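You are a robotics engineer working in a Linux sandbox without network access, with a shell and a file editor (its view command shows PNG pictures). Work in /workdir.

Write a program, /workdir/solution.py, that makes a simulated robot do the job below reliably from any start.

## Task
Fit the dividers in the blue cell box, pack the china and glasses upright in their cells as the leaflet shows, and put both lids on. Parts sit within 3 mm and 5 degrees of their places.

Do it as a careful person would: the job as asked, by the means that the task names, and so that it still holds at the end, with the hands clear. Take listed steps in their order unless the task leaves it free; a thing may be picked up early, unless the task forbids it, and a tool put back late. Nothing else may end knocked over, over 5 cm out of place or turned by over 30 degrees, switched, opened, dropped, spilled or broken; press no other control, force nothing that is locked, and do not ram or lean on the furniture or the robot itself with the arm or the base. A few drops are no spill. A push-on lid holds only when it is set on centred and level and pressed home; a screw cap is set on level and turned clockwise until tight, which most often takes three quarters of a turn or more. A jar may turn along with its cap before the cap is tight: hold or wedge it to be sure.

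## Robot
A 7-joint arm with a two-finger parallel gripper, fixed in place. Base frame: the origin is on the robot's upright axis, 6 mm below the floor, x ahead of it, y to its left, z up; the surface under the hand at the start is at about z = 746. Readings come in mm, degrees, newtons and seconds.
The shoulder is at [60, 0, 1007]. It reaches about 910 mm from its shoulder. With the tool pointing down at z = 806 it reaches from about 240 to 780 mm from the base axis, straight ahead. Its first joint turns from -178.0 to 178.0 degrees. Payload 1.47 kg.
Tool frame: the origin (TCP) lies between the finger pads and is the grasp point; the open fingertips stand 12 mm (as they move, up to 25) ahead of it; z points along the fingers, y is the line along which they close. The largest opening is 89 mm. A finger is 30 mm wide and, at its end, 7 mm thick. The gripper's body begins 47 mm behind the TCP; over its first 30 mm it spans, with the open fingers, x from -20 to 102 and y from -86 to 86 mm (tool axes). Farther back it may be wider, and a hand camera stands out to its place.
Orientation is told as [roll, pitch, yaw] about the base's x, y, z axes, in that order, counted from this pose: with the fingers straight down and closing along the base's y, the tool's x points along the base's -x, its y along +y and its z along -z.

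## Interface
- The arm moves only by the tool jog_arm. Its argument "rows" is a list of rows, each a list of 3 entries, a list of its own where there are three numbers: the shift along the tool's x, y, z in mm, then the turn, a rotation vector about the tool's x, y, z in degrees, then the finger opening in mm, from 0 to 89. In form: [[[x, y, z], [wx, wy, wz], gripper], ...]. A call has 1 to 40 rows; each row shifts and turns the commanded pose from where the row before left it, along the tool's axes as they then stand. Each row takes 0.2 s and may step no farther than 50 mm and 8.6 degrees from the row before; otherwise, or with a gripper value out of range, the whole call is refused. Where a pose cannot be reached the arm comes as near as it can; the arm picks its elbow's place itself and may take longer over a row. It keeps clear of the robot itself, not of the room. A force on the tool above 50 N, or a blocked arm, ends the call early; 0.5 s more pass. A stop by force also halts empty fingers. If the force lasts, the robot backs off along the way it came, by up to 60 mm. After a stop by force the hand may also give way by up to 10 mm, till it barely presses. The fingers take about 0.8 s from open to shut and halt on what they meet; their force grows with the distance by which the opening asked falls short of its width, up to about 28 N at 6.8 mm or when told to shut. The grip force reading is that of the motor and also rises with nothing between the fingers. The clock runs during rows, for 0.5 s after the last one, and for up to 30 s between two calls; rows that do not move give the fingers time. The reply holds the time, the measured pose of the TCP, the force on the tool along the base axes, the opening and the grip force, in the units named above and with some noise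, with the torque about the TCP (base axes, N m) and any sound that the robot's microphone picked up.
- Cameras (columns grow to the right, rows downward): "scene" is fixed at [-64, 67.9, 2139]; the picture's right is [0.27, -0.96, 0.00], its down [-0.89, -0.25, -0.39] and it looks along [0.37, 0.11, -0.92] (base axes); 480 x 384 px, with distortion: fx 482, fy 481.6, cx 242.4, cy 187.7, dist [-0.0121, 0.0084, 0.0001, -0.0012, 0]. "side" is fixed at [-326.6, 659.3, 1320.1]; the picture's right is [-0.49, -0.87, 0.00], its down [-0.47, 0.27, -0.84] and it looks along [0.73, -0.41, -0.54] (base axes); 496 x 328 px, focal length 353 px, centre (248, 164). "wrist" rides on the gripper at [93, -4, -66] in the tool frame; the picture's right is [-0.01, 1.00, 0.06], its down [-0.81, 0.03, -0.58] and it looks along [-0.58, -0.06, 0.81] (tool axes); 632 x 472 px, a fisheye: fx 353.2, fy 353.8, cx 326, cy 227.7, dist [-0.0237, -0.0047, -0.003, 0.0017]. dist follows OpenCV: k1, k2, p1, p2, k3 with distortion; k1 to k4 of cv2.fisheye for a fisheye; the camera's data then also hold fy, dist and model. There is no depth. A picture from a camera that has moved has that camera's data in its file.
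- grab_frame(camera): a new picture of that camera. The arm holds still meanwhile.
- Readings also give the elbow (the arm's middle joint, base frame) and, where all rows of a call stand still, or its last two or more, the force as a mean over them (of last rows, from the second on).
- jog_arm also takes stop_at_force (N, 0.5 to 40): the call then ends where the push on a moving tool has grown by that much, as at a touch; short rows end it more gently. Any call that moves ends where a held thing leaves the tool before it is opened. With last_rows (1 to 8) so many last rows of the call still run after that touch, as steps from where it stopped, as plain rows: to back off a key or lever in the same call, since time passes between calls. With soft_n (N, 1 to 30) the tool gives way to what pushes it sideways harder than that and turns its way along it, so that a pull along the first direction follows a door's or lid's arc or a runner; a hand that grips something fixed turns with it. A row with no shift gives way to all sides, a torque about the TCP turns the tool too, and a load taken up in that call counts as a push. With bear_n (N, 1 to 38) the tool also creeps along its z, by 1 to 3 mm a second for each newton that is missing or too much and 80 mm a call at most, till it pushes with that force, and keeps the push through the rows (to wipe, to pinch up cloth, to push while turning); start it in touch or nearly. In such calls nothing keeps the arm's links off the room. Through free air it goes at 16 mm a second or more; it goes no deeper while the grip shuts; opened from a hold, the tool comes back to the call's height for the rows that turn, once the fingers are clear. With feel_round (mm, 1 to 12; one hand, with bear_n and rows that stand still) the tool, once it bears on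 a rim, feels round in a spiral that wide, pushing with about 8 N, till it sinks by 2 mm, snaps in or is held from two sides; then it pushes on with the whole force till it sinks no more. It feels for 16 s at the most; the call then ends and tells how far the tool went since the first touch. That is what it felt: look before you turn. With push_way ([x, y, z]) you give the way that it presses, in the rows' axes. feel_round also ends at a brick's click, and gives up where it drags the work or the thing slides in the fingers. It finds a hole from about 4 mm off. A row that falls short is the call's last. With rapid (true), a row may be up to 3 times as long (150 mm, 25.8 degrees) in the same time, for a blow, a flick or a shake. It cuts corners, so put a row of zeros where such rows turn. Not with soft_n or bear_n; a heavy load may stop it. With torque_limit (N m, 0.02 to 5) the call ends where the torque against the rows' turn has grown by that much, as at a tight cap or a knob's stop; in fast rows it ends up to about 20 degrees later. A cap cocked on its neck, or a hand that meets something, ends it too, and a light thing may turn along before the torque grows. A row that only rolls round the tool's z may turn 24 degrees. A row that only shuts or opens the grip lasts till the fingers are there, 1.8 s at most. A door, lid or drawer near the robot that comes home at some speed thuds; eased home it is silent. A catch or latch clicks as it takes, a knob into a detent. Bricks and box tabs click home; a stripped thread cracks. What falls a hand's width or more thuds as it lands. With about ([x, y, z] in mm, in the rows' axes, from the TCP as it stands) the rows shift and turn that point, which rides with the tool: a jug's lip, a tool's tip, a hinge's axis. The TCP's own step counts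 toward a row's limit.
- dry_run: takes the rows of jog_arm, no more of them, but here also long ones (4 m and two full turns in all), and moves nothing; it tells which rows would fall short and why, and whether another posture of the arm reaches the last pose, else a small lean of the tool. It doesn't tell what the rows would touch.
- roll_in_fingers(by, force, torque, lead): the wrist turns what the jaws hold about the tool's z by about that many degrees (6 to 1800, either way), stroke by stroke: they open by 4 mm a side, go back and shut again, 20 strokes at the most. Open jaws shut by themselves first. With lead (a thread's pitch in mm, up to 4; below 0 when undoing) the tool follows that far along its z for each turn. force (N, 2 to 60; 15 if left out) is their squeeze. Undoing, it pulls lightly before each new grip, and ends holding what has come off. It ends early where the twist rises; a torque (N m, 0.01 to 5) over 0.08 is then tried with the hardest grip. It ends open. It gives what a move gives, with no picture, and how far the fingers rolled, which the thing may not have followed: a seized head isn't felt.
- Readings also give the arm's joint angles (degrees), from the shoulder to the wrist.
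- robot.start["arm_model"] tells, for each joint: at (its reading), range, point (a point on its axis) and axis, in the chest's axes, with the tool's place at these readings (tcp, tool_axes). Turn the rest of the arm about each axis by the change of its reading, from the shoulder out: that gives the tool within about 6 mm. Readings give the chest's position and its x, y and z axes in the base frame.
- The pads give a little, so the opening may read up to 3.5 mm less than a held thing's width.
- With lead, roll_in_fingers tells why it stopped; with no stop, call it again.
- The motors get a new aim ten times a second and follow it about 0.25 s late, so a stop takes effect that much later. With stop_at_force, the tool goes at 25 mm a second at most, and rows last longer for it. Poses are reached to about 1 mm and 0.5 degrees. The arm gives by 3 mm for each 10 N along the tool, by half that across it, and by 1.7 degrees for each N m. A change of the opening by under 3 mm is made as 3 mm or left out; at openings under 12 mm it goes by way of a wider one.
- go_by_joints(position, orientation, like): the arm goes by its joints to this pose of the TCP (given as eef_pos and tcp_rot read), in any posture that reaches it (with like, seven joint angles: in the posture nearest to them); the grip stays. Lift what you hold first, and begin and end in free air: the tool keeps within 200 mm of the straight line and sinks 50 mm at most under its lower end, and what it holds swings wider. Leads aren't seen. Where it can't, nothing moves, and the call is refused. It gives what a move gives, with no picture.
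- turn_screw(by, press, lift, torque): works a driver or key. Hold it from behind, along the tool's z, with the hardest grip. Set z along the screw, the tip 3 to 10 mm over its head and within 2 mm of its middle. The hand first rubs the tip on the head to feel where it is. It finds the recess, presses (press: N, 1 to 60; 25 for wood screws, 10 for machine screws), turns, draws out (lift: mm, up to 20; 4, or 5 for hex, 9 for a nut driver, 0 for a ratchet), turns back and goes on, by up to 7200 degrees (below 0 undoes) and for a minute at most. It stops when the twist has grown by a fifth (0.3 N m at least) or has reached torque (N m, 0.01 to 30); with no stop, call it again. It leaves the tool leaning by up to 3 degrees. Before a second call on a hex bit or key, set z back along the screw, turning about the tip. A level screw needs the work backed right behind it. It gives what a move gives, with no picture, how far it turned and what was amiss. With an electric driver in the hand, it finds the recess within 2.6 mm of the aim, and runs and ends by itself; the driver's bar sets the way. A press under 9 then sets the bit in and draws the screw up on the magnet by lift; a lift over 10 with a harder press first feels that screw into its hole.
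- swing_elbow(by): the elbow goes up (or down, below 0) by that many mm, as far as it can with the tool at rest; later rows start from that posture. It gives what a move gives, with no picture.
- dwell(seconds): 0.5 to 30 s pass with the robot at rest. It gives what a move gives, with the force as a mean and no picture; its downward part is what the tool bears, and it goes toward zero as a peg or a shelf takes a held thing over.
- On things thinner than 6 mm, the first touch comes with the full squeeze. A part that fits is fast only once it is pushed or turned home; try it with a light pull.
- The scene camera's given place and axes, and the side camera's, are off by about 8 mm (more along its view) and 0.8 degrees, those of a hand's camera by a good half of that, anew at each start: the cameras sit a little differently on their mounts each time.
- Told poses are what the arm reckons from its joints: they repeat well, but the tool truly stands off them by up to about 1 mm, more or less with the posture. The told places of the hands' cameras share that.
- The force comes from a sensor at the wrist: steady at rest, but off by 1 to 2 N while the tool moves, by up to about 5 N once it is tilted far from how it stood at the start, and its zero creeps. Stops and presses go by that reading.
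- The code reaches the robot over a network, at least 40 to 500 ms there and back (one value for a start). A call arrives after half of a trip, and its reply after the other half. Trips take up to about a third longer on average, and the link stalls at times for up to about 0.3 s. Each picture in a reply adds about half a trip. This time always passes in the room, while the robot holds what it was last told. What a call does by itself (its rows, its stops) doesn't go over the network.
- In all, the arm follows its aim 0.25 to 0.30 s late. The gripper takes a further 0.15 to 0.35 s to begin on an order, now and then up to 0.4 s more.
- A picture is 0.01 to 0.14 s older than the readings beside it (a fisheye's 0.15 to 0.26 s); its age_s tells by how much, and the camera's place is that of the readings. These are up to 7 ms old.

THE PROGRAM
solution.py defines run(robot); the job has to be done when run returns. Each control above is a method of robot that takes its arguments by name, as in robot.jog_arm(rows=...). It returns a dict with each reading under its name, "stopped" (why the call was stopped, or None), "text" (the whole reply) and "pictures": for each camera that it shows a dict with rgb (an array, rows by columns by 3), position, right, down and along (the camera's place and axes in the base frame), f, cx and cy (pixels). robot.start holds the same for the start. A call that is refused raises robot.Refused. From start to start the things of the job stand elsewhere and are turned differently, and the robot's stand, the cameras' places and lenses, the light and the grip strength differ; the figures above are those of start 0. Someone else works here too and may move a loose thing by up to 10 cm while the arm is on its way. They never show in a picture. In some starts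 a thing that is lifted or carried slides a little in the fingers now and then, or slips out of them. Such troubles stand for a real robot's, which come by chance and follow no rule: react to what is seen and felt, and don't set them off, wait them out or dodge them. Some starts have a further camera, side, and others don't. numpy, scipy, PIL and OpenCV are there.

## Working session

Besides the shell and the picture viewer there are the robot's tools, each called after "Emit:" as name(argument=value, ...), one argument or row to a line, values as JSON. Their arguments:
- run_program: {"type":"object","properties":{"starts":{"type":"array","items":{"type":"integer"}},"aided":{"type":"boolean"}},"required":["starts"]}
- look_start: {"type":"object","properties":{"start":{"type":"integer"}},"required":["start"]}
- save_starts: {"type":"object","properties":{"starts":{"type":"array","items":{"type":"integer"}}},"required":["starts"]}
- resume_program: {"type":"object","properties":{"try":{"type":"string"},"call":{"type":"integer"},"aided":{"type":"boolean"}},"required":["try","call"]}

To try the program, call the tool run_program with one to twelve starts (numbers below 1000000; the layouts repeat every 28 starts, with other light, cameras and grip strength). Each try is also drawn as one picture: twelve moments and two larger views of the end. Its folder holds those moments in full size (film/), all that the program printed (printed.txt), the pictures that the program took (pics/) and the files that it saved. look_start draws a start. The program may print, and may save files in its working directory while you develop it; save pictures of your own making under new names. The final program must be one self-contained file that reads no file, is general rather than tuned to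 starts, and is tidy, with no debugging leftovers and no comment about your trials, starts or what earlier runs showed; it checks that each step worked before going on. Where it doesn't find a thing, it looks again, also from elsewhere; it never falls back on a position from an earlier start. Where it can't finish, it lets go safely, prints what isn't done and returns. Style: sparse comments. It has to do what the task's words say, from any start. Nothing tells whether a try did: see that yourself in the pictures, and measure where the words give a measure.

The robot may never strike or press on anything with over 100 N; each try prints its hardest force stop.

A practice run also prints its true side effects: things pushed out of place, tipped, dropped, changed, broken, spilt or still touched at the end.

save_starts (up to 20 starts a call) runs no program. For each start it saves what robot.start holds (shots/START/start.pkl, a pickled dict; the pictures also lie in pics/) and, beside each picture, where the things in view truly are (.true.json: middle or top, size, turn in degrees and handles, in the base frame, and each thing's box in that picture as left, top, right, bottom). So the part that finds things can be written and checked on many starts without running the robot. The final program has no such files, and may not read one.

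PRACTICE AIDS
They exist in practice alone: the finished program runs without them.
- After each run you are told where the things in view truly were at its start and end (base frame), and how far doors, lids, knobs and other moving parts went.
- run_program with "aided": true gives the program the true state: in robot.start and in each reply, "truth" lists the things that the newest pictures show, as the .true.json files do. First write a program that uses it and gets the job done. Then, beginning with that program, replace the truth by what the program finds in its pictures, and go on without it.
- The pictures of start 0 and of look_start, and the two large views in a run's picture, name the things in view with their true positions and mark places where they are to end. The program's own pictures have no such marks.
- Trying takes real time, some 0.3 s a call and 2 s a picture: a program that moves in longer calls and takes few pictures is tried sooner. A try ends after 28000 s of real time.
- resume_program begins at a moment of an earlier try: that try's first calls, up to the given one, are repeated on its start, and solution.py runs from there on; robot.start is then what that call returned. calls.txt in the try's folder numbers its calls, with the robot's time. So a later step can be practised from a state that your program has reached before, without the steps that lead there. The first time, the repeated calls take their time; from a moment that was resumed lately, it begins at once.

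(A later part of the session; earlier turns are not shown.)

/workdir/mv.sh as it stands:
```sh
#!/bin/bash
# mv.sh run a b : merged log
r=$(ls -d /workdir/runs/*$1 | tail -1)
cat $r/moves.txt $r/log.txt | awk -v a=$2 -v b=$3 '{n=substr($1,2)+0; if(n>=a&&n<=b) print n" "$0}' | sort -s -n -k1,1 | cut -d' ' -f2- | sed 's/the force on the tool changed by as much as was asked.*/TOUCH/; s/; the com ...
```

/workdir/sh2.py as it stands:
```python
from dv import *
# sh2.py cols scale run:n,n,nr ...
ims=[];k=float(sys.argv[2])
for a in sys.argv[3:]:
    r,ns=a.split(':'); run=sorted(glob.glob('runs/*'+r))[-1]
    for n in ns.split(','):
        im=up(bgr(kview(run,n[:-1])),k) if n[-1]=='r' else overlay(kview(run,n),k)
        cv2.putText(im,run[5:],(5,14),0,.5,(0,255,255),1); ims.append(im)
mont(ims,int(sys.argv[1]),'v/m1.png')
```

Emit:
run_program(
  starts=[112,113,114,115,116,117,118,119,120,121,122,123],
)

```text
start 112: the program ran to its end; ended at 1107 s after 689 calls; force stops 0; side effects: none; picture: runs/024_start112/film.png
truly, at the start (base frame, mm): long divider middle [715.0, 5.0, 767.0], turned 147.0 degrees; long divider middle [676.0, -48.0, 773.0], turned 150.0 degrees; short divider middle [688.0, -26.0, 773.0], turned 150.0 degrees; short divider middle [664.0, -69.0, 773.0], turned 150.0 degrees; short divider middle [651.0, -91.0, 773.0], turned 150.0 degrees; cordial glass middle [65.0, 391.0, 783.0], turned 171.0 degrees; cordial glass middle [412.0, 535.0, 783.0], turned 15.0 degrees; cordial glass middle [465.0, 450.0, 783.0], turned -88.0 degrees; cordial glass middle [119.0, 371.0, 783.0], turned 140.0 degrees; egg cup middle [275.0, 514.0, 776.0], turned 153.0 degrees; egg cup middle [369.0, 157.0, 776.0], turned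 105.0 degrees; egg cup middle [222.0, 436.0, 776.0], turned -40.0 degrees; egg cup middle [306.0, 651.0, 776.0], turned 26.0 degrees; salt shaker middle [66.0, 524.0, 781.0], turned -124.0 degrees; pepper shaker middle [357.0, 371.0, 781.0], turned -38.0 degrees; posy vase middle [256.0, 254.0, 784.0], turned -122.0 degrees
truly, at the end (base frame, mm): long divider middle [495.0, 278.0, 772.0], turned 156.0 degrees; long divider middle [474.0, 228.0, 772.0], turned 156.0 degrees; short divider middle [484.0, 253.0, 772.0], turned -113.0 degrees; short divider middle [534.0, 231.0, 772.0], turned -114.0 degrees; short divider middle [436.0, 275.0, 772.0], turned -114.0 degrees; cordial glass middle [531.0, 292.0, 788.0], turned 61.0 degrees; cordial glass middle [433.0, 335.0, 788.0], turned -4.0 degrees; cordial glass middle [482.0, 314.0, 788.0], turned -123.0 degrees; cordial glass middle [581.0, 269.0, 788.0], turned 69.0 degrees; egg cup middle [560.0, 221.0, 781.0], turned 103.0 degrees; egg cup middle [459.0, 263.0, 781.0], turned 7.0 degrees; egg cup middle [511.0, 242.0, 781.0], turned -93.0 degrees; egg cup middle [411.0, 287.0, 781.0], turned 24.0 degrees; salt shaker middle [390.0, 235.0, 786.0], turned 58.0 degrees; pepper shaker middle [438.0, 214.0, 786.0], turned -57.0 degrees; posy vase middle [489.0, 193.0, 788.0], turned -141.0 degrees
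#445 GONE salt shaker [64.9 524.1 872.7]
#468 REGRASP salt shaker

start 113: the program ran to its end; ended at 1010 s after 645 calls; force stops 0; side effects: none; picture: runs/024_start113/film.png
truly, at the start (base frame, mm): long divider middle [624.0, 155.0, 760.0], turned 154.0 degrees; long divider middle [602.0, 109.0, 760.0], turned 154.0 degrees; short divider middle [613.0, 132.0, 760.0], turned 154.0 degrees; short divider middle [591.0, 86.0, 760.0], turned 154.0 degrees; short divider middle [580.0, 64.0, 760.0], turned 154.0 degrees; cordial glass middle [-40.0, 478.0, 770.0], turned -102.0 degrees; cordial glass middle [194.0, 573.0, 770.0], turned -117.0 degrees; cordial glass middle [553.0, 415.0, 770.0], turned -40.0 degrees; cordial glass middle [216.0, 308.0, 770.0], turned 33.0 degrees; egg cup middle [332.0, 587.0, 763.0], turned 31.0 degrees; egg cup middle [-18.0, 660.0, 763.0], turned -15.0 degrees; egg cup middle [431.0, 480.0, 763.0], turned 58.0 degrees; egg cup middle [262.0, 434.0, 763.0], turned 166.0 degrees; salt shaker middle [85.0, 462.0, 768.0], turned -123.0 degrees; pepper shaker middle [145.0, 675.0, 768.0], turned 169.0 degrees; posy vase middle [124.0, 366.0, 770.0], turned 13.0 degrees
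truly, at the end (base frame, mm): long divider middle [445.0, 355.0, 759.0], turned 150.0 degrees; long divider middle [417.0, 308.0, 759.0], turned 150.0 degrees; short divider middle [431.0, 331.0, 759.0], turned -120.0 degrees; short divider middle [384.0, 358.0, 759.0], turned 60.0 degrees; short divider middle [477.0, 304.0, 759.0], turned -120.0 degrees; cordial glass middle [482.0, 364.0, 775.0], turned 160.0 degrees; cordial glass middle [436.0, 392.0, 775.0], turned 175.0 degrees; cordial glass middle [529.0, 337.0, 775.0], turned -77.0 degrees; cordial glass middle [389.0, 419.0, 775.0], turned 26.0 degrees; egg cup middle [456.0, 317.0, 768.0], turned -21.0 degrees; egg cup middle [360.0, 372.0, 768.0], turned -54.0 degrees; egg cup middle [408.0, 345.0, 768.0], turned 20.0 degrees; egg cup middle [502.0, 290.0, 768.0], turned 113.0 degrees; salt shaker middle [334.0, 325.0, 773.0], turned -161.0 degrees; pepper shaker middle [381.0, 299.0, 773.0], turned 115.0 degrees; posy vase middle [428.0, 271.0, 775.0], turned -26.0 degrees

start 114: the program ran to its end; ended at 1208 s after 689 calls; force stops 0; side effects: none; picture: runs/024_start114/film.png
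truly, at the start (base frame, mm): long divider middle [745.0, 113.0, 763.0], turned 152.0 degrees; long divider middle [720.0, 67.0, 763.0], turned 152.0 degrees; short divider middle [733.0, 90.0, 763.0], turned 152.0 degrees; short divider middle [708.0, 44.0, 763.0], turned 152.0 degrees; short divider middle [696.0, 21.0, 763.0], turned 152.0 degrees; cordial glass middle [473.0, 161.0, 774.0], turned -109.0 degrees; cordial glass middle [85.0, 569.0, 774.0], turned 81.0 degrees; cordial glass middle [322.0, 602.0, 774.0], turned -19.0 degrees; cordial glass middle [344.0, 494.0, 774.0], turned 92.0 degrees; egg cup middle [592.0, 494.0, 767.0], turned -50.0 degrees; egg cup middle [149.0, 379.0, 767.0], turned 41.0 degrees; egg cup middle [359.0, 405.0, 767.0], turned 11.0 degrees; egg cup middle [133.0, 631.0, 767.0], turned -19.0 degrees; salt shaker middle [314.0, 284.0, 772.0], turned -19.0 degrees; pepper shaker middle [394.0, 573.0, 772.0], turned -168.0 degrees; posy vase middle [177.0, 571.0, 775.0], turned -171.0 degrees
truly, at the end (base frame, mm): long divider middle [545.0, 366.0, 762.0], turned 149.0 degrees; long divider middle [516.0, 318.0, 762.0], turned 149.0 degrees; short divider middle [531.0, 343.0, 762.0], turned -121.0 degrees; short divider middle [483.0, 371.0, 762.0], turned -121.0 degrees; short divider middle [579.0, 313.0, 762.0], turned -121.0 degrees; cordial glass middle [487.0, 434.0, 779.0], turned -84.0 degrees; cordial glass middle [535.0, 404.0, 779.0], turned 1.0 degrees; cordial glass middle [632.0, 347.0, 779.0], turned -83.0 degrees; cordial glass middle [584.0, 377.0, 779.0], turned 42.0 degrees; egg cup middle [604.0, 299.0, 772.0], turned -85.0 degrees; egg cup middle [506.0, 357.0, 772.0], turned 66.0 degrees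; egg cup middle [459.0, 386.0, 772.0], turned 22.0 degrees; egg cup middle [555.0, 327.0, 772.0], turned -174.0 degrees; salt shaker middle [429.0, 337.0, 777.0], turned -17.0 degrees; pepper shaker middle [477.0, 309.0, 777.0], turned 172.0 degrees; posy vase middle [525.0, 278.0, 780.0], turned 140.0 degrees
#442 GONE salt shaker [314.0 284.3 813.7]
#529 SLID vase [2.1 -0.0 -2.2] [-0.0 -0.4 -0.0] 0.84
#644 REGRASP box lid

start 115: the program ran to its end; ended at 1054 s after 668 calls; force stops 0; side effects: none; picture: runs/024_start115/film.png
truly, at the start (base frame, mm): long divider middle [690.0, -51.0, 762.0], turned 135.0 degrees; long divider middle [654.0, -86.0, 762.0], turned -45.0 degrees; short divider middle [672.0, -68.0, 762.0], turned 135.0 degrees; short divider middle [636.0, -103.0, 762.0], turned 135.0 degrees; short divider middle [619.0, -121.0, 762.0], turned 135.0 degrees; cordial glass middle [318.0, 355.0, 772.0], turned 123.0 degrees; cordial glass middle [83.0, 440.0, 772.0], turned -79.0 degrees; cordial glass middle [474.0, 50.0, 772.0], turned -173.0 degrees; cordial glass middle [211.0, 410.0, 772.0], turned -93.0 degrees; egg cup middle [423.0, 356.0, 766.0], turned 140.0 degrees; egg cup middle [653.0, 344.0, 766.0], turned 159.0 degrees; egg cup middle [345.0, 564.0, 766.0], turned 133.0 degrees; egg cup middle [450.0, 415.0, 766.0], turned -152.0 degrees; salt shaker middle [354.0, 266.0, 770.0], turned -39.0 degrees; pepper shaker middle [360.0, 484.0, 770.0], turned -174.0 degrees; posy vase middle [228.0, 271.0, 773.0], turned 5.0 degrees
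truly, at the end (base frame, mm): long divider middle [584.0, 249.0, 761.0], turned 166.0 degrees; long divider middle [571.0, 196.0, 761.0], turned -14.0 degrees; short divider middle [578.0, 222.0, 761.0], turned -104.0 degrees; short divider middle [525.0, 235.0, 761.0], turned -104.0 degrees; short divider middle [629.0, 210.0, 761.0], turned -104.0 degrees; cordial glass middle [564.0, 282.0, 777.0], turned 89.0 degrees; cordial glass middle [513.0, 295.0, 777.0], turned -128.0 degrees; cordial glass middle [670.0, 256.0, 777.0], turned -162.0 degrees; cordial glass middle [618.0, 269.0, 777.0], turned -141.0 degrees; egg cup middle [605.0, 217.0, 770.0], turned 121.0 degrees; egg cup middle [657.0, 204.0, 770.0], turned 139.0 degrees; egg cup middle [500.0, 242.0, 770.0], turned 143.0 degrees; egg cup middle [552.0, 229.0, 770.0], turned -172.0 degrees; salt shaker middle [486.0, 190.0, 775.0], turned -28.0 degrees; pepper shaker middle [540.0, 177.0, 775.0], turned 167.0 degrees; posy vase middle [592.0, 163.0, 778.0], turned -14.0 degrees
#621 SLID box lid [-0.7 -5.1 0.5] [2.8 -0.1 2.1] 0.98
#621 REGRASP box lid

start 116: the program ran to its end; ended at 569 s after 322 calls; force stops 0; side effects: none; picture: runs/024_start116/film.png
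truly, at the start (base frame, mm): long divider middle [681.0, 106.0, 759.0], turned 149.0 degrees; long divider middle [655.0, 64.0, 759.0], turned 149.0 degrees; short divider middle [668.0, 85.0, 759.0], turned 149.0 degrees; short divider middle [642.0, 43.0, 759.0], turned 149.0 degrees; short divider middle [632.0, -1.0, 753.0], turned 155.0 degrees; cordial glass middle [154.0, 559.0, 769.0], turned -172.0 degrees; cordial glass middle [30.0, 422.0, 769.0], turned -115.0 degrees; cordial glass middle [350.0, 220.0, 769.0], turned 95.0 degrees; cordial glass middle [255.0, 250.0, 769.0], turned -9.0 degrees; egg cup middle [-29.0, 537.0, 762.0], turned 38.0 degrees; egg cup middle [304.0, 551.0, 762.0], turned -129.0 degrees; egg cup middle [230.0, 503.0, 762.0], turned 121.0 degrees; egg cup middle [176.0, 441.0, 762.0], turned -44.0 degrees; salt shaker middle [271.0, 670.0, 767.0], turned 89.0 degrees; pepper shaker middle [81.0, 470.0, 767.0], turned -34.0 degrees; posy vase middle [275.0, 460.0, 769.0], turned -146.0 degrees
truly, at the end (base frame, mm): long divider middle [478.0, 331.0, 758.0], turned 135.0 degrees; long divider middle [440.0, 293.0, 758.0], turned 135.0 degrees; short divider middle [421.0, 349.0, 758.0], turned -135.0 degrees; short divider middle [496.0, 274.0, 758.0], turned -135.0 degrees; short divider middle [459.0, 311.0, 758.0], turned -135.0 degrees; cordial glass middle [440.0, 406.0, 774.0], turned 153.0 degrees; cordial glass middle [97.0, 427.0, 750.0], turned -108.0 degrees; cordial glass middle [516.0, 331.0, 774.0], turned 44.0 degrees; cordial glass middle [478.0, 369.0, 774.0], turned -77.0 degrees; egg cup middle [-29.0, 537.0, 762.0], turned 38.0 degrees; egg cup middle [304.0, 551.0, 762.0], turned -129.0 degrees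; egg cup middle [230.0, 503.0, 762.0], turned 121.0 degrees; egg cup middle [176.0, 441.0, 762.0], turned -44.0 degrees; salt shaker middle [271.0, 670.0, 767.0], turned 89.0 degrees; pepper shaker middle [82.0, 471.0, 767.0], turned -35.0 degrees; posy vase middle [275.0, 460.0, 769.0], turned -146.0 degrees
Stopped: the glass cannot be gripped where it is
Not packed: glass, egg cup, egg cup, egg cup, egg cup, salt shaker, pepper shaker, vase, pot, pot lid, box lid
#214 GONE glass [29.6 420.7 811.3]

start 117: the program ran to its end; ended at 1290 s after 784 calls; force stops 0; side effects: none; picture: runs/024_start117/film.png
truly, at the start (base frame, mm): long divider middle [552.0, 151.0, 759.0], turned 138.0 degrees; long divider middle [518.0, 114.0, 759.0], turned 138.0 degrees; short divider middle [535.0, 132.0, 759.0], turned 138.0 degrees; short divider middle [502.0, 95.0, 759.0], turned 138.0 degrees; short divider middle [459.0, 69.0, 753.0], turned 126.0 degrees; cordial glass middle [181.0, 448.0, 769.0], turned -58.0 degrees; cordial glass middle [113.0, 511.0, 769.0], turned 163.0 degrees; cordial glass middle [70.0, 634.0, 769.0], turned 20.0 degrees; cordial glass middle [160.0, 383.0, 769.0], turned 157.0 degrees; egg cup middle [269.0, 552.0, 763.0], turned 8.0 degrees; egg cup middle [32.0, 760.0, 763.0], turned 93.0 degrees; egg cup middle [301.0, 267.0, 763.0], turned -116.0 degrees; egg cup middle [303.0, 602.0, 763.0], turned -53.0 degrees; salt shaker middle [-83.0, 617.0, 767.0], turned -17.0 degrees; pepper shaker middle [-21.0, 533.0, 767.0], turned 38.0 degrees; posy vase middle [218.0, 710.0, 770.0], turned -104.0 degrees
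truly, at the end (base frame, mm): long divider middle [406.0, 417.0, 758.0], turned -50.0 degrees; long divider middle [364.0, 382.0, 758.0], turned -50.0 degrees; short divider middle [350.0, 440.0, 758.0], turned -140.0 degrees; short divider middle [419.0, 357.0, 758.0], turned -140.0 degrees; short divider middle [384.0, 399.0, 758.0], turned -140.0 degrees; cordial glass middle [444.0, 414.0, 774.0], turned -39.0 degrees; cordial glass middle [409.0, 455.0, 774.0], turned -179.0 degrees; cordial glass middle [478.0, 372.0, 774.0], turned 24.0 degrees; cordial glass middle [374.0, 497.0, 774.0], turned 146.0 degrees; egg cup middle [403.0, 379.0, 767.0], turned 19.0 degrees; egg cup middle [438.0, 337.0, 767.0], turned 90.0 degrees; egg cup middle [333.0, 462.0, 767.0], turned -126.0 degrees; egg cup middle [367.0, 419.0, 767.0], turned 146.0 degrees; salt shaker middle [291.0, 427.0, 772.0], turned -58.0 degrees; pepper shaker middle [326.0, 385.0, 772.0], turned 11.0 degrees; posy vase middle [360.0, 343.0, 775.0], turned -130.0 degrees
#423 GONE egg cup [269.5 551.7 802.5]
#741 GONE box lid [758.1 311.5 869.0]

start 118: the program ran to its end; ended at 1248 s after 746 calls; force stops 0; side effects: none; picture: runs/024_start118/film.png
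truly, at the start (base frame, mm): long divider middle [713.0, -117.0, 770.0], turned 121.0 degrees; long divider middle [669.0, -143.0, 770.0], turned 121.0 degrees; short divider middle [691.0, -130.0, 770.0], turned 121.0 degrees; short divider middle [646.0, -157.0, 770.0], turned 121.0 degrees; short divider middle [624.0, -170.0, 770.0], turned 121.0 degrees; cordial glass middle [378.0, 274.0, 781.0], turned 28.0 degrees; cordial glass middle [389.0, 582.0, 781.0], turned -107.0 degrees; cordial glass middle [442.0, 537.0, 781.0], turned 35.0 degrees; cordial glass middle [760.0, 302.0, 781.0], turned -155.0 degrees; egg cup middle [216.0, 569.0, 774.0], turned -168.0 degrees; egg cup middle [519.0, 450.0, 774.0], turned -118.0 degrees; egg cup middle [396.0, 440.0, 774.0], turned 141.0 degrees; egg cup middle [315.0, 485.0, 774.0], turned 88.0 degrees; salt shaker middle [416.0, 325.0, 779.0], turned -117.0 degrees; pepper shaker middle [655.0, 401.0, 779.0], turned -68.0 degrees; posy vase middle [521.0, 347.0, 781.0], turned -72.0 degrees
truly, at the end (base frame, mm): long divider middle [652.0, 208.0, 769.0], turned -66.0 degrees; long divider middle [601.0, 185.0, 769.0], turned -66.0 degrees; short divider middle [626.0, 196.0, 769.0], turned -156.0 degrees; short divider middle [649.0, 145.0, 769.0], turned -156.0 degrees; short divider middle [604.0, 247.0, 769.0], turned -156.0 degrees; cordial glass middle [644.0, 295.0, 786.0], turned 9.0 degrees; cordial glass middle [689.0, 194.0, 786.0], turned 160.0 degrees; cordial glass middle [667.0, 244.0, 786.0], turned 59.0 degrees; cordial glass middle [712.0, 143.0, 786.0], turned 142.0 degrees; egg cup middle [661.0, 121.0, 779.0], turned -172.0 degrees; egg cup middle [593.0, 273.0, 779.0], turned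 -132.0 degrees; egg cup middle [616.0, 222.0, 779.0], turned 63.0 degrees; egg cup middle [638.0, 170.0, 779.0], turned -81.0 degrees; salt shaker middle [542.0, 251.0, 784.0], turned -136.0 degrees; pepper shaker middle [563.0, 199.0, 784.0], turned -101.0 degrees; posy vase middle [587.0, 148.0, 786.0], turned -91.0 degrees
#158 GONE short divider [623.6 -169.7 899.4]
#286 WARN correct glass [1.4 -3.6 0.0]
#658 GONE box lid [846.8 -43.5 863.8]
#681 REGRASP box lid
#702 GONE box lid [464.5 492.8 872.1]

start 119: the program ran to its end; ended at 801 s after 434 calls; force stops 0; side effects: none; picture: runs/024_start119/film.png
truly, at the start (base frame, mm): long divider middle [652.0, -91.0, 775.0], turned 130.0 degrees; long divider middle [612.0, -124.0, 775.0], turned 130.0 degrees; short divider middle [632.0, -107.0, 775.0], turned 130.0 degrees; short divider middle [592.0, -140.0, 775.0], turned 130.0 degrees; short divider middle [573.0, -157.0, 775.0], turned 130.0 degrees; cordial glass middle [313.0, 436.0, 786.0], turned -144.0 degrees; cordial glass middle [236.0, 281.0, 786.0], turned -50.0 degrees; cordial glass middle [478.0, 523.0, 786.0], turned 65.0 degrees; cordial glass middle [636.0, 301.0, 786.0], turned -141.0 degrees; egg cup middle [271.0, 329.0, 779.0], turned 29.0 degrees; egg cup middle [210.0, 541.0, 779.0], turned -106.0 degrees; egg cup middle [435.0, 323.0, 779.0], turned -39.0 degrees; egg cup middle [492.0, 402.0, 779.0], turned -66.0 degrees; salt shaker middle [418.0, 622.0, 784.0], turned 67.0 degrees; pepper shaker middle [184.0, 418.0, 784.0], turned -127.0 degrees; posy vase middle [306.0, 636.0, 786.0], turned 123.0 degrees
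truly, at the end (base frame, mm): long divider middle [552.0, 190.0, 774.0], turned 178.0 degrees; long divider middle [550.0, 134.0, 774.0], turned 178.0 degrees; short divider middle [551.0, 162.0, 774.0], turned -92.0 degrees; short divider middle [611.0, 141.0, 818.0], turned -100.0 degrees; short divider middle [495.0, 164.0, 774.0], turned 88.0 degrees; cordial glass middle [313.0, 436.0, 786.0], turned -144.0 degrees; cordial glass middle [236.0, 281.0, 786.0], turned -50.0 degrees; cordial glass middle [478.0, 523.0, 786.0], turned 65.0 degrees; cordial glass middle [636.0, 301.0, 786.0], turned -141.0 degrees; egg cup middle [271.0, 329.0, 779.0], turned 29.0 degrees; egg cup middle [210.0, 541.0, 779.0], turned -106.0 degrees; egg cup middle [435.0, 323.0, 779.0], turned -39.0 degrees; egg cup middle [492.0, 402.0, 779.0], turned -66.0 degrees; salt shaker middle [418.0, 622.0, 784.0], turned 67.0 degrees; pepper shaker middle [184.0, 418.0, 784.0], turned -127.0 degrees; posy vase middle [306.0, 636.0, 786.0], turned 123.0 degrees
Stopped: no short divider was found
Not packed: short divider, glass, glass, glass, glass, egg cup, egg cup, egg cup, egg cup, salt shaker, pepper shaker, vase, pot, pot lid, box lid
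#190 GONE short divider [606.1 159.1 908.0]

start 120: the program ran to its end; ended at 1407 s after 848 calls; force stops 0; side effects: none; picture: runs/024_start120/film.png
truly, at the start (base frame, mm): long divider middle [708.0, 122.0, 775.0], turned 147.0 degrees; long divider middle [681.0, 80.0, 775.0], turned 147.0 degrees; short divider middle [694.0, 101.0, 775.0], turned 147.0 degrees; short divider middle [667.0, 59.0, 775.0], turned 147.0 degrees; short divider middle [654.0, 39.0, 775.0], turned 147.0 degrees; cordial glass middle [466.0, 216.0, 785.0], turned 136.0 degrees; cordial glass middle [165.0, 400.0, 785.0], turned 44.0 degrees; cordial glass middle [294.0, 416.0, 785.0], turned 44.0 degrees; cordial glass middle [202.0, 453.0, 785.0], turned 64.0 degrees; egg cup middle [294.0, 588.0, 779.0], turned 107.0 degrees; egg cup middle [523.0, 521.0, 779.0], turned 115.0 degrees; egg cup middle [342.0, 515.0, 779.0], turned -138.0 degrees; egg cup middle [152.0, 488.0, 779.0], turned -60.0 degrees; salt shaker middle [253.0, 314.0, 783.0], turned 105.0 degrees; pepper shaker middle [330.0, 643.0, 783.0], turned -105.0 degrees; posy vase middle [41.0, 535.0, 786.0], turned -91.0 degrees
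truly, at the end (base frame, mm): long divider middle [530.0, 409.0, 774.0], turned 177.0 degrees; long divider middle [527.0, 355.0, 774.0], turned 177.0 degrees; short divider middle [528.0, 382.0, 774.0], turned -93.0 degrees; short divider middle [582.0, 379.0, 774.0], turned -93.0 degrees; short divider middle [475.0, 384.0, 774.0], turned -93.0 degrees; cordial glass middle [558.0, 434.0, 790.0], turned 135.0 degrees; cordial glass middle [452.0, 440.0, 790.0], turned 24.0 degrees; cordial glass middle [505.0, 437.0, 790.0], turned 9.0 degrees; cordial glass middle [612.0, 431.0, 790.0], turned -16.0 degrees; egg cup middle [502.0, 384.0, 783.0], turned 176.0 degrees; egg cup middle [449.0, 385.0, 783.0], turned 155.0 degrees; egg cup middle [556.0, 381.0, 783.0], turned -69.0 degrees; egg cup middle [609.0, 378.0, 783.0], turned 175.0 degrees; salt shaker middle [445.0, 332.0, 788.0], turned -125.0 degrees; pepper shaker middle [499.0, 332.0, 788.0], turned 153.0 degrees; posy vase middle [552.0, 327.0, 791.0], turned -126.0 degrees
#65 GONE long divider [708.1 121.6 833.7]
#360 SLID egg cup [1.6 -0.0 -7.7] [0.0 0.6 -0.0] 0.77
#468 GONE salt shaker [445.9 334.0 932.5]
#488 REGRASP salt shaker
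#539 GONE pepper shaker [330.6 642.3 861.6]
#580 REGRASP pepper shaker
#583 SLID pepper shaker [0.5 -1.0 1.9] [1.7 1.9 0.0] 0.82
#622 WARN correct pepper shaker [-0.3 1.8 0.0]
#779 SLID box lid [0.2 -5.8 0.0] [3.2 -0.3 2.8] 0.95
#779 REGRASP box lid
#810 SLID box lid [0.1 0.2 3.3] [0.3 0.1 -0.2] 0.95
#829 WARN correct box lid [-0.4 -1.5 2.2]

start 121: the program ran to its end; ended at 1248 s after 689 calls; force stops 0; side effects: none; picture: runs/024_start121/film.png
truly, at the start (base frame, mm): long divider middle [566.0, -313.0, 772.0], turned 80.0 degrees; long divider middle [513.0, -304.0, 772.0], turned 80.0 degrees; short divider middle [540.0, -308.0, 772.0], turned 80.0 degrees; short divider middle [487.0, -299.0, 772.0], turned 80.0 degrees; short divider middle [460.0, -295.0, 772.0], turned 80.0 degrees; cordial glass middle [426.0, -22.0, 783.0], turned 59.0 degrees; cordial glass middle [688.0, 419.0, 783.0], turned 25.0 degrees; cordial glass middle [610.0, 298.0, 783.0], turned 23.0 degrees; cordial glass middle [453.0, 363.0, 783.0], turned -138.0 degrees; egg cup middle [784.0, 470.0, 776.0], turned 46.0 degrees; egg cup middle [710.0, 267.0, 776.0], turned -110.0 degrees; egg cup middle [480.0, 180.0, 776.0], turned -39.0 degrees; egg cup middle [415.0, 494.0, 776.0], turned -23.0 degrees; salt shaker middle [584.0, 401.0, 781.0], turned -8.0 degrees; pepper shaker middle [507.0, 495.0, 781.0], turned -160.0 degrees; posy vase middle [397.0, 243.0, 784.0], turned -120.0 degrees
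truly, at the end (base frame, mm): long divider middle [618.0, 3.0, 771.0], turned 96.0 degrees; long divider middle [561.0, -3.0, 771.0], turned -84.0 degrees; short divider middle [589.0, 0.0, 771.0], turned -174.0 degrees; short divider middle [583.0, 58.0, 771.0], turned -174.0 degrees; short divider middle [595.0, -58.0, 771.0], turned -174.0 degrees; cordial glass middle [639.0, 93.0, 788.0], turned 78.0 degrees; cordial glass middle [656.0, -82.0, 788.0], turned -62.0 degrees; cordial glass middle [644.0, 35.0, 788.0], turned -49.0 degrees; cordial glass middle [650.0, -23.0, 788.0], turned 93.0 degrees; egg cup middle [599.0, -88.0, 781.0], turned -12.0 degrees; egg cup middle [593.0, -29.0, 781.0], turned -77.0 degrees; egg cup middle [581.0, 87.0, 781.0], turned -52.0 degrees; egg cup middle [587.0, 30.0, 781.0], turned -19.0 degrees; salt shaker middle [523.0, 81.0, 786.0], turned -35.0 degrees; pepper shaker middle [529.0, 23.0, 786.0], turned 157.0 degrees; posy vase middle [534.0, -35.0, 789.0], turned -162.0 degrees
#219 GONE glass [452.5 362.7 827.5]
#441 REGRASP egg cup

start 122: the program ran to its end; ended at 1316 s after 798 calls; force stops 0; side effects: none; picture: runs/024_start122/film.png
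truly, at the start (base frame, mm): long divider middle [659.0, 251.0, 761.0], turned 136.0 degrees; long divider middle [618.0, 202.0, 767.0], turned 134.0 degrees; short divider middle [636.0, 220.0, 767.0], turned 134.0 degrees; short divider middle [600.0, 185.0, 767.0], turned 134.0 degrees; short divider middle [582.0, 167.0, 767.0], turned 134.0 degrees; cordial glass middle [229.0, 583.0, 777.0], turned -94.0 degrees; cordial glass middle [179.0, 468.0, 777.0], turned 22.0 degrees; cordial glass middle [128.0, 599.0, 777.0], turned 79.0 degrees; cordial glass middle [146.0, 682.0, 777.0], turned -22.0 degrees; egg cup middle [-69.0, 667.0, 770.0], turned -162.0 degrees; egg cup middle [438.0, 659.0, 770.0], turned 58.0 degrees; egg cup middle [250.0, 528.0, 770.0], turned -10.0 degrees; egg cup middle [112.0, 475.0, 770.0], turned 42.0 degrees; salt shaker middle [403.0, 250.0, 775.0], turned 161.0 degrees; pepper shaker middle [47.0, 628.0, 775.0], turned -103.0 degrees; posy vase middle [340.0, 662.0, 778.0], turned 38.0 degrees
truly, at the end (base frame, mm): long divider middle [451.0, 468.0, 766.0], turned 149.0 degrees; long divider middle [424.0, 422.0, 766.0], turned 149.0 degrees; short divider middle [437.0, 445.0, 766.0], turned -120.0 degrees; short divider middle [484.0, 417.0, 766.0], turned -120.0 degrees; short divider middle [391.0, 472.0, 766.0], turned -120.0 degrees; cordial glass middle [489.0, 478.0, 782.0], turned -158.0 degrees; cordial glass middle [535.0, 450.0, 782.0], turned -31.0 degrees; cordial glass middle [443.0, 505.0, 782.0], turned -4.0 degrees; cordial glass middle [396.0, 534.0, 782.0], turned -50.0 degrees; egg cup middle [414.0, 460.0, 775.0], turned -155.0 degrees; egg cup middle [508.0, 403.0, 775.0], turned -85.0 degrees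; egg cup middle [368.0, 487.0, 775.0], turned -19.0 degrees; egg cup middle [462.0, 432.0, 775.0], turned 64.0 degrees; salt shaker middle [340.0, 439.0, 780.0], turned -178.0 degrees; pepper shaker middle [388.0, 411.0, 780.0], turned -161.0 degrees; posy vase middle [434.0, 384.0, 782.0], turned 15.0 degrees
#317 WARN correct glass [1.9 -0.7 0.0]
#361 WARN correct glass [2.0 -0.4 0.0]
#523 GONE pepper shaker [614.6 256.2 874.2]
#630 SLID pepper shaker [-0.5 -0.4 2.7] [0.4 -1.2 -0.0] 0.78

start 123: the program ran to its end; ended at 1036 s after 658 calls; force stops 0; side effects: none; picture: runs/024_start123/film.png
truly, at the start (base frame, mm): long divider middle [733.0, -147.0, 771.0], turned 113.0 degrees; long divider middle [688.0, -166.0, 771.0], turned 113.0 degrees; short divider middle [710.0, -157.0, 771.0], turned 113.0 degrees; short divider middle [665.0, -175.0, 771.0], turned 113.0 degrees; short divider middle [643.0, -185.0, 771.0], turned 113.0 degrees; cordial glass middle [405.0, 208.0, 781.0], turned 72.0 degrees; cordial glass middle [406.0, 394.0, 781.0], turned 45.0 degrees; cordial glass middle [432.0, 312.0, 781.0], turned -162.0 degrees; cordial glass middle [331.0, 274.0, 781.0], turned 97.0 degrees; egg cup middle [552.0, 393.0, 774.0], turned -47.0 degrees; egg cup middle [257.0, 494.0, 774.0], turned 54.0 degrees; egg cup middle [365.0, 485.0, 774.0], turned 45.0 degrees; egg cup middle [717.0, 172.0, 774.0], turned -46.0 degrees; salt shaker middle [410.0, 114.0, 779.0], turned -36.0 degrees; pepper shaker middle [434.0, 488.0, 779.0], turned 11.0 degrees; posy vase middle [547.0, 469.0, 781.0], turned -177.0 degrees
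truly, at the end (base frame, mm): long divider middle [596.0, 151.0, 770.0], turned 126.0 degrees; long divider middle [554.0, 121.0, 770.0], turned 126.0 degrees; short divider middle [575.0, 136.0, 770.0], turned -144.0 degrees; short divider middle [605.0, 93.0, 770.0], turned -144.0 degrees; short divider middle [544.0, 178.0, 770.0], turned -144.0 degrees; cordial glass middle [664.0, 103.0, 786.0], turned 21.0 degrees; cordial glass middle [634.0, 145.0, 786.0], turned -22.0 degrees; cordial glass middle [603.0, 188.0, 786.0], turned 132.0 degrees; cordial glass middle [572.0, 230.0, 786.0], turned 77.0 degrees; egg cup middle [622.0, 72.0, 779.0], turned -98.0 degrees; egg cup middle [562.0, 157.0, 779.0], turned -28.0 degrees; egg cup middle [530.0, 199.0, 779.0], turned 24.0 degrees; egg cup middle [591.0, 115.0, 779.0], turned 22.0 degrees; salt shaker middle [486.0, 168.0, 784.0], turned -27.0 degrees; pepper shaker middle [518.0, 126.0, 784.0], turned -41.0 degrees; posy vase middle [548.0, 83.0, 786.0], turned 147.0 degrees
#141 WARN high short divider 35.12
```

```bash
cd /workdir && grep -H "left the tool" runs/024*/moves.txt | sed 's/F=.*gap/gap/; s/q=.*\] stopped in//; s/moves.txt//; s/; the comm.*//' | cut -c10-150; ./mv.sh 024_start116 205 330 170 | grep -v "t=" | grep -v "box \[\|hold\|lowered"; ./mv.sh 024_start119 180 205 220
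```

```text
start112/:#444 t=735.9 [64.9, 524.1, 872.6] [-0.2, -0.2, -90.2] gap=0.0 gf=19.6  row 11: the held thing left the tool
start117/:#740 t=1208.2 [758.0, 311.5, 869.1] [-0.3, 32.1, -100.2] gap=0.0 gf=14.7  row 9: the held thing left the tool
start118/:#157 t=285.6 [623.6, -169.7, 899.5] [0.1, 0.1, 121.0] gap=0.0 gf=22.0  row 21: the held thing left the tool
start118/:#657 t=1079.5 [846.8, -43.6, 864.0] [23.8, 0.1, -81.3] gap=0.0 gf=22.5  row 5: the held thing left the tool
start118/:#701 t=1158.2 [464.5, 493.0, 872.5] [0.3, 0.0, -135.3] gap=0.0 gf=21.1  row 7: the held thing left the tool
start119/:#189 t=345.9 [606.0, 159.1, 908.0] [0.1, -0.2, -92.2] gap=0.0 gf=21.7  row 20: the held thing left the tool
start120/:#64 t=103.3 [708.0, 121.6, 833.7] [0.0, 0.0, 147.0] gap=0.0 gf=20.5  row 6: the held thing left the tool
start120/:#467 t=780.3 [446.0, 334.2, 932.6] [-0.1, 0.1, -111.6] gap=0.0 gf=21.0  row 8: the held thing left the tool
start120/:#538 t=905.1 [330.7, 642.3, 861.6] [0.3, 7.8, -112.7] gap=0.0 gf=22.2  row 8: the held thing left the tool
#208 placed short divider [-0.2 -1.3 0.7] [-1.3 -0.2 -0.7] [-0.0 -0.1 0.1] 0.85
#208 grip glass 0.00 [422.0 94.1 811.2 180.0 0.0 0.0 -0.0]
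#211 sight glass [29.6 420.4 731.2] [-0.0 -0.4 0.0] 0.00 0.87 1.00
#214 sight glass [31.8 424.2 731.2] [2.1 3.8 -0.0] 0.01 0.07 0.91
#214 GONE glass [29.6 420.7 811.3]
#215 straighten [50.4 -0.3 43.8 135.9 0.0 44.3 0.5]
#220 straighten [58.4 -17.5 31.6 134.0 10.3 61.5 116.1]
#225 straighten [74.3 17.1 36.9 104.8 -20.9 79.6 154.8]
#230 found glass [133.1 418.1 750.5] -12.67 91.59 0.76
#230 grip glass 0.00 [566.2 80.5 811.2 180.0 0.0 0.0 0.0]
#233 sight glass [153.8 557.9 731.1] [0.2 -0.5 -0.1] -0.00 0.81 1.00
#236 sight glass [153.3 557.5 731.3] [-0.5 -0.4 0.2] 0.00 0.82 0.97
#239 closed 34.00 36.13 [-0.2 0.6 79.4] [0.0 0.0 80.0] [0.6 0.5 -0.2]
#259 placed glass [0.6 0.7 0.3] [0.7 0.6 -0.3] [0.0 0.0 0.0] 0.98
#259 grip glass 0.00 [316.6 52.0 811.2 180.0 0.0 0.0 0.0]
#262 sight glass [254.2 249.2 731.2] [-0.6 -0.2 0.1] 0.00 0.83 1.00
#265 sight glass [253.9 249.2 731.6] [-0.3 -0.0 0.3] 0.01 0.78 1.00
#268 closed 34.40 36.13 [-0.3 0.1 79.8] [0.0 0.0 80.0] [0.6 0.8 -0.2]
#289 placed glass [0.0 0.4 0.1] [0.2 -0.4 -0.1] [0.0 0.0 0.0] 0.99
#289 grip glass 0.00 [363.3 37.1 811.2 180.0 0.0 0.0 0.0]
#292 sight glass [349.0 218.8 731.3] [-0.8 -0.1 0.1] 0.00 0.88 1.00
#295 sight glass [348.9 219.1 731.4] [-0.1 0.3 0.1] 0.00 0.84 0.98
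#298 closed 34.80 36.13 [0.1 0.3 79.8] [0.0 0.0 80.0] [0.5 0.7 -0.4]
#315 straighten [62.3 27.0 -30.3 103.1 16.6 54.2 39.4]
#320 placed glass [0.4 0.4 0.2] [0.6 -0.1 -0.2] [0.0 0.0 0.0] 0.99
#180 t=327.9 [591.4,-141,882.2] [-0.2,-0.2,130.2] F=[0.6,0.2,0.0] T=[-0.03,0.1,0.01] gap=88.8 gf=0.0 q=[3,21,-20,105,9,55,29.0]  
#181 sight short divider [592.2 -140.4 755.4] [0.8 0.6 0.0] -0.36 0.90 1.00
#182 t=329.7 [592.3,-140.8,882.2] [0.1,0,129.6] F=[0.3,-0,0.3] T=[0.01,0.05,0.0] gap=12.0 gf=0.0 q=[3,21,-20,105,9,55,30.0]  
#183 t=333.6 [592.7,-141,805.6] [0.1,0,129.6] F=[0.4,-0.1,0.3] T=[0.02,0.06,0.01] gap=12.0 gf=0.1 q=[2,28,-18,108,12,45,28.0]  
#184 sight short divider [591.9 -140.1 755.4] [-0.2 0.3 -0.0] -0.38 0.79 0.58
#185 t=334.8 [591.8,-139.9,805.8] [0.1,0,129.2] F=[0.4,-0.2,0.0] T=[0.03,0.07,0.0] gap=12.0 gf=0.1 q=[2,28,-18,108,12,45,28.0]  
#186 t=336.4 [591.8,-139.9,805.8] [0.1,0,129.1] F=[0.5,-0.2,0.1] T=[0.05,0.08,0.0] gap=4.0 gf=24.6 q=[2,28,-18,108,12,45,28.0]  
#186 closed 4.00 4.13 [0.2 0.0 50.4] [0.0 0.0 50.1] [0.5 -0.2 0.1]
#187 t=341.3 [591.6,-140,908.9] [0.1,0,129.1] F=[0.2,-0.2,-0.2] T=[0.04,0.04,0.0] gap=3.2 gf=24.2 q=[3,19,-20,103,8,59,31.0]  
#189 t=345.9 [606,159.1,908.0] [0.1,-0.2,-92.2] F=[0.2,-0.4,0.1] T=[0.06,0.04,0.0] gap=0.0 gf=21.7 q=[11,22,6,98,-3,60,-70.0] row 20: the held thing left the tool
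#190 t=348.0 [606.1,159.1,908.0] [0.1,-0.1,-92.2] F=[0.4,-0.3,0.2] T=[0.05,0.07,0.01] gap=0.0 gf=22.1 q=[11,22,6,98,-3,60,-70.0]  
#190 GONE short divider [606.1 159.1 908.0]
#191 t=351.0 [650.6,182.4,975.9] [0.1,0.1,-129.4] F=[0.5,-0.2,0.4] T=[0.04,0.09,0.0] gap=88.8 gf=0.0 q=[16,30,1,75,-1,75,-33.0]  
#192 t=351.9 [650,181.4,976.0] [0.1,0.1,-129.3] F=[0.4,-0.3,0.0] T=[0.06,0.06,0.0] gap=88.8 gf=0.0 q=[16,29,1,76,-1,75,-33.0]  
#194 t=353.9 [562.8,123.1,952.2] [0.1,19.9,-133.9] F=[-0.1,-0.2,0.0] T=[0.03,0,0.0] gap=88.8 gf=0.0 q=[8,-0,2,125,18,40,-48.0]  
#195 t=354.8 [563,124,952.2] [0.1,19.9,-133.9] F=[0,-0.3,-0.1] T=[0.04,0.01,0.0] gap=88.8 gf=0.1 q=[8,-0,2,125,18,40,-48.0]  
#197 t=360.8 [551.9,145.1,975.9] [0,0.1,59.8] F=[0.5,0,-0.1] T=[0.01,0.09,0.0] gap=88.8 gf=0.0 q=[15,8,1,106,-0,66,137.0]  
#198 t=361.6 [551.9,145.1,975.9] [0,0.1,59.9] F=[0.5,-0.1,0.0] T=[0.01,0.07,0.01] gap=88.8 gf=0.1 q=[15,8,1,106,-0,66,137.0]  
#200 t=370.8 [558.3,184.8,976.2] [0,0.1,-60.6] F=[0.5,0.1,0.3] T=[-0.01,0.08,0.0] gap=88.8 gf=0.1 q=[2,12,20,101,-4,68,-96.0]  
#201 t=371.6 [558.7,186,976.3] [0,0.1,-60.7] F=[0.3,0.1,-0.2] T=[-0.01,0.05,0.0] gap=88.8 gf=0.1 q=[2,12,20,101,-4,68,-96.0]  
#203 t=373.9 [616.1,103.3,950.8] [-0.1,20,-73.7] F=[-0.2,-0.2,0.1] T=[0.05,0,-0.03] gap=88.8 gf=0.0 q=[-10,23,16,91,14,71,-106.0]  
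#204 t=374.7 [615.2,103.9,952.4] [0,19.9,-73.7] F=[0.1,-0.3,0.3] T=[0.04,0.04,-0.01] gap=88.8 gf=0.0 q=[-10,23,16,92,14,71,-106.0]  
```

```bash
cd /workdir && python3 sh2.py 3 0.85 024_start116:214,225,230 024_start119:193,196,199
```

```text
(no output)
```

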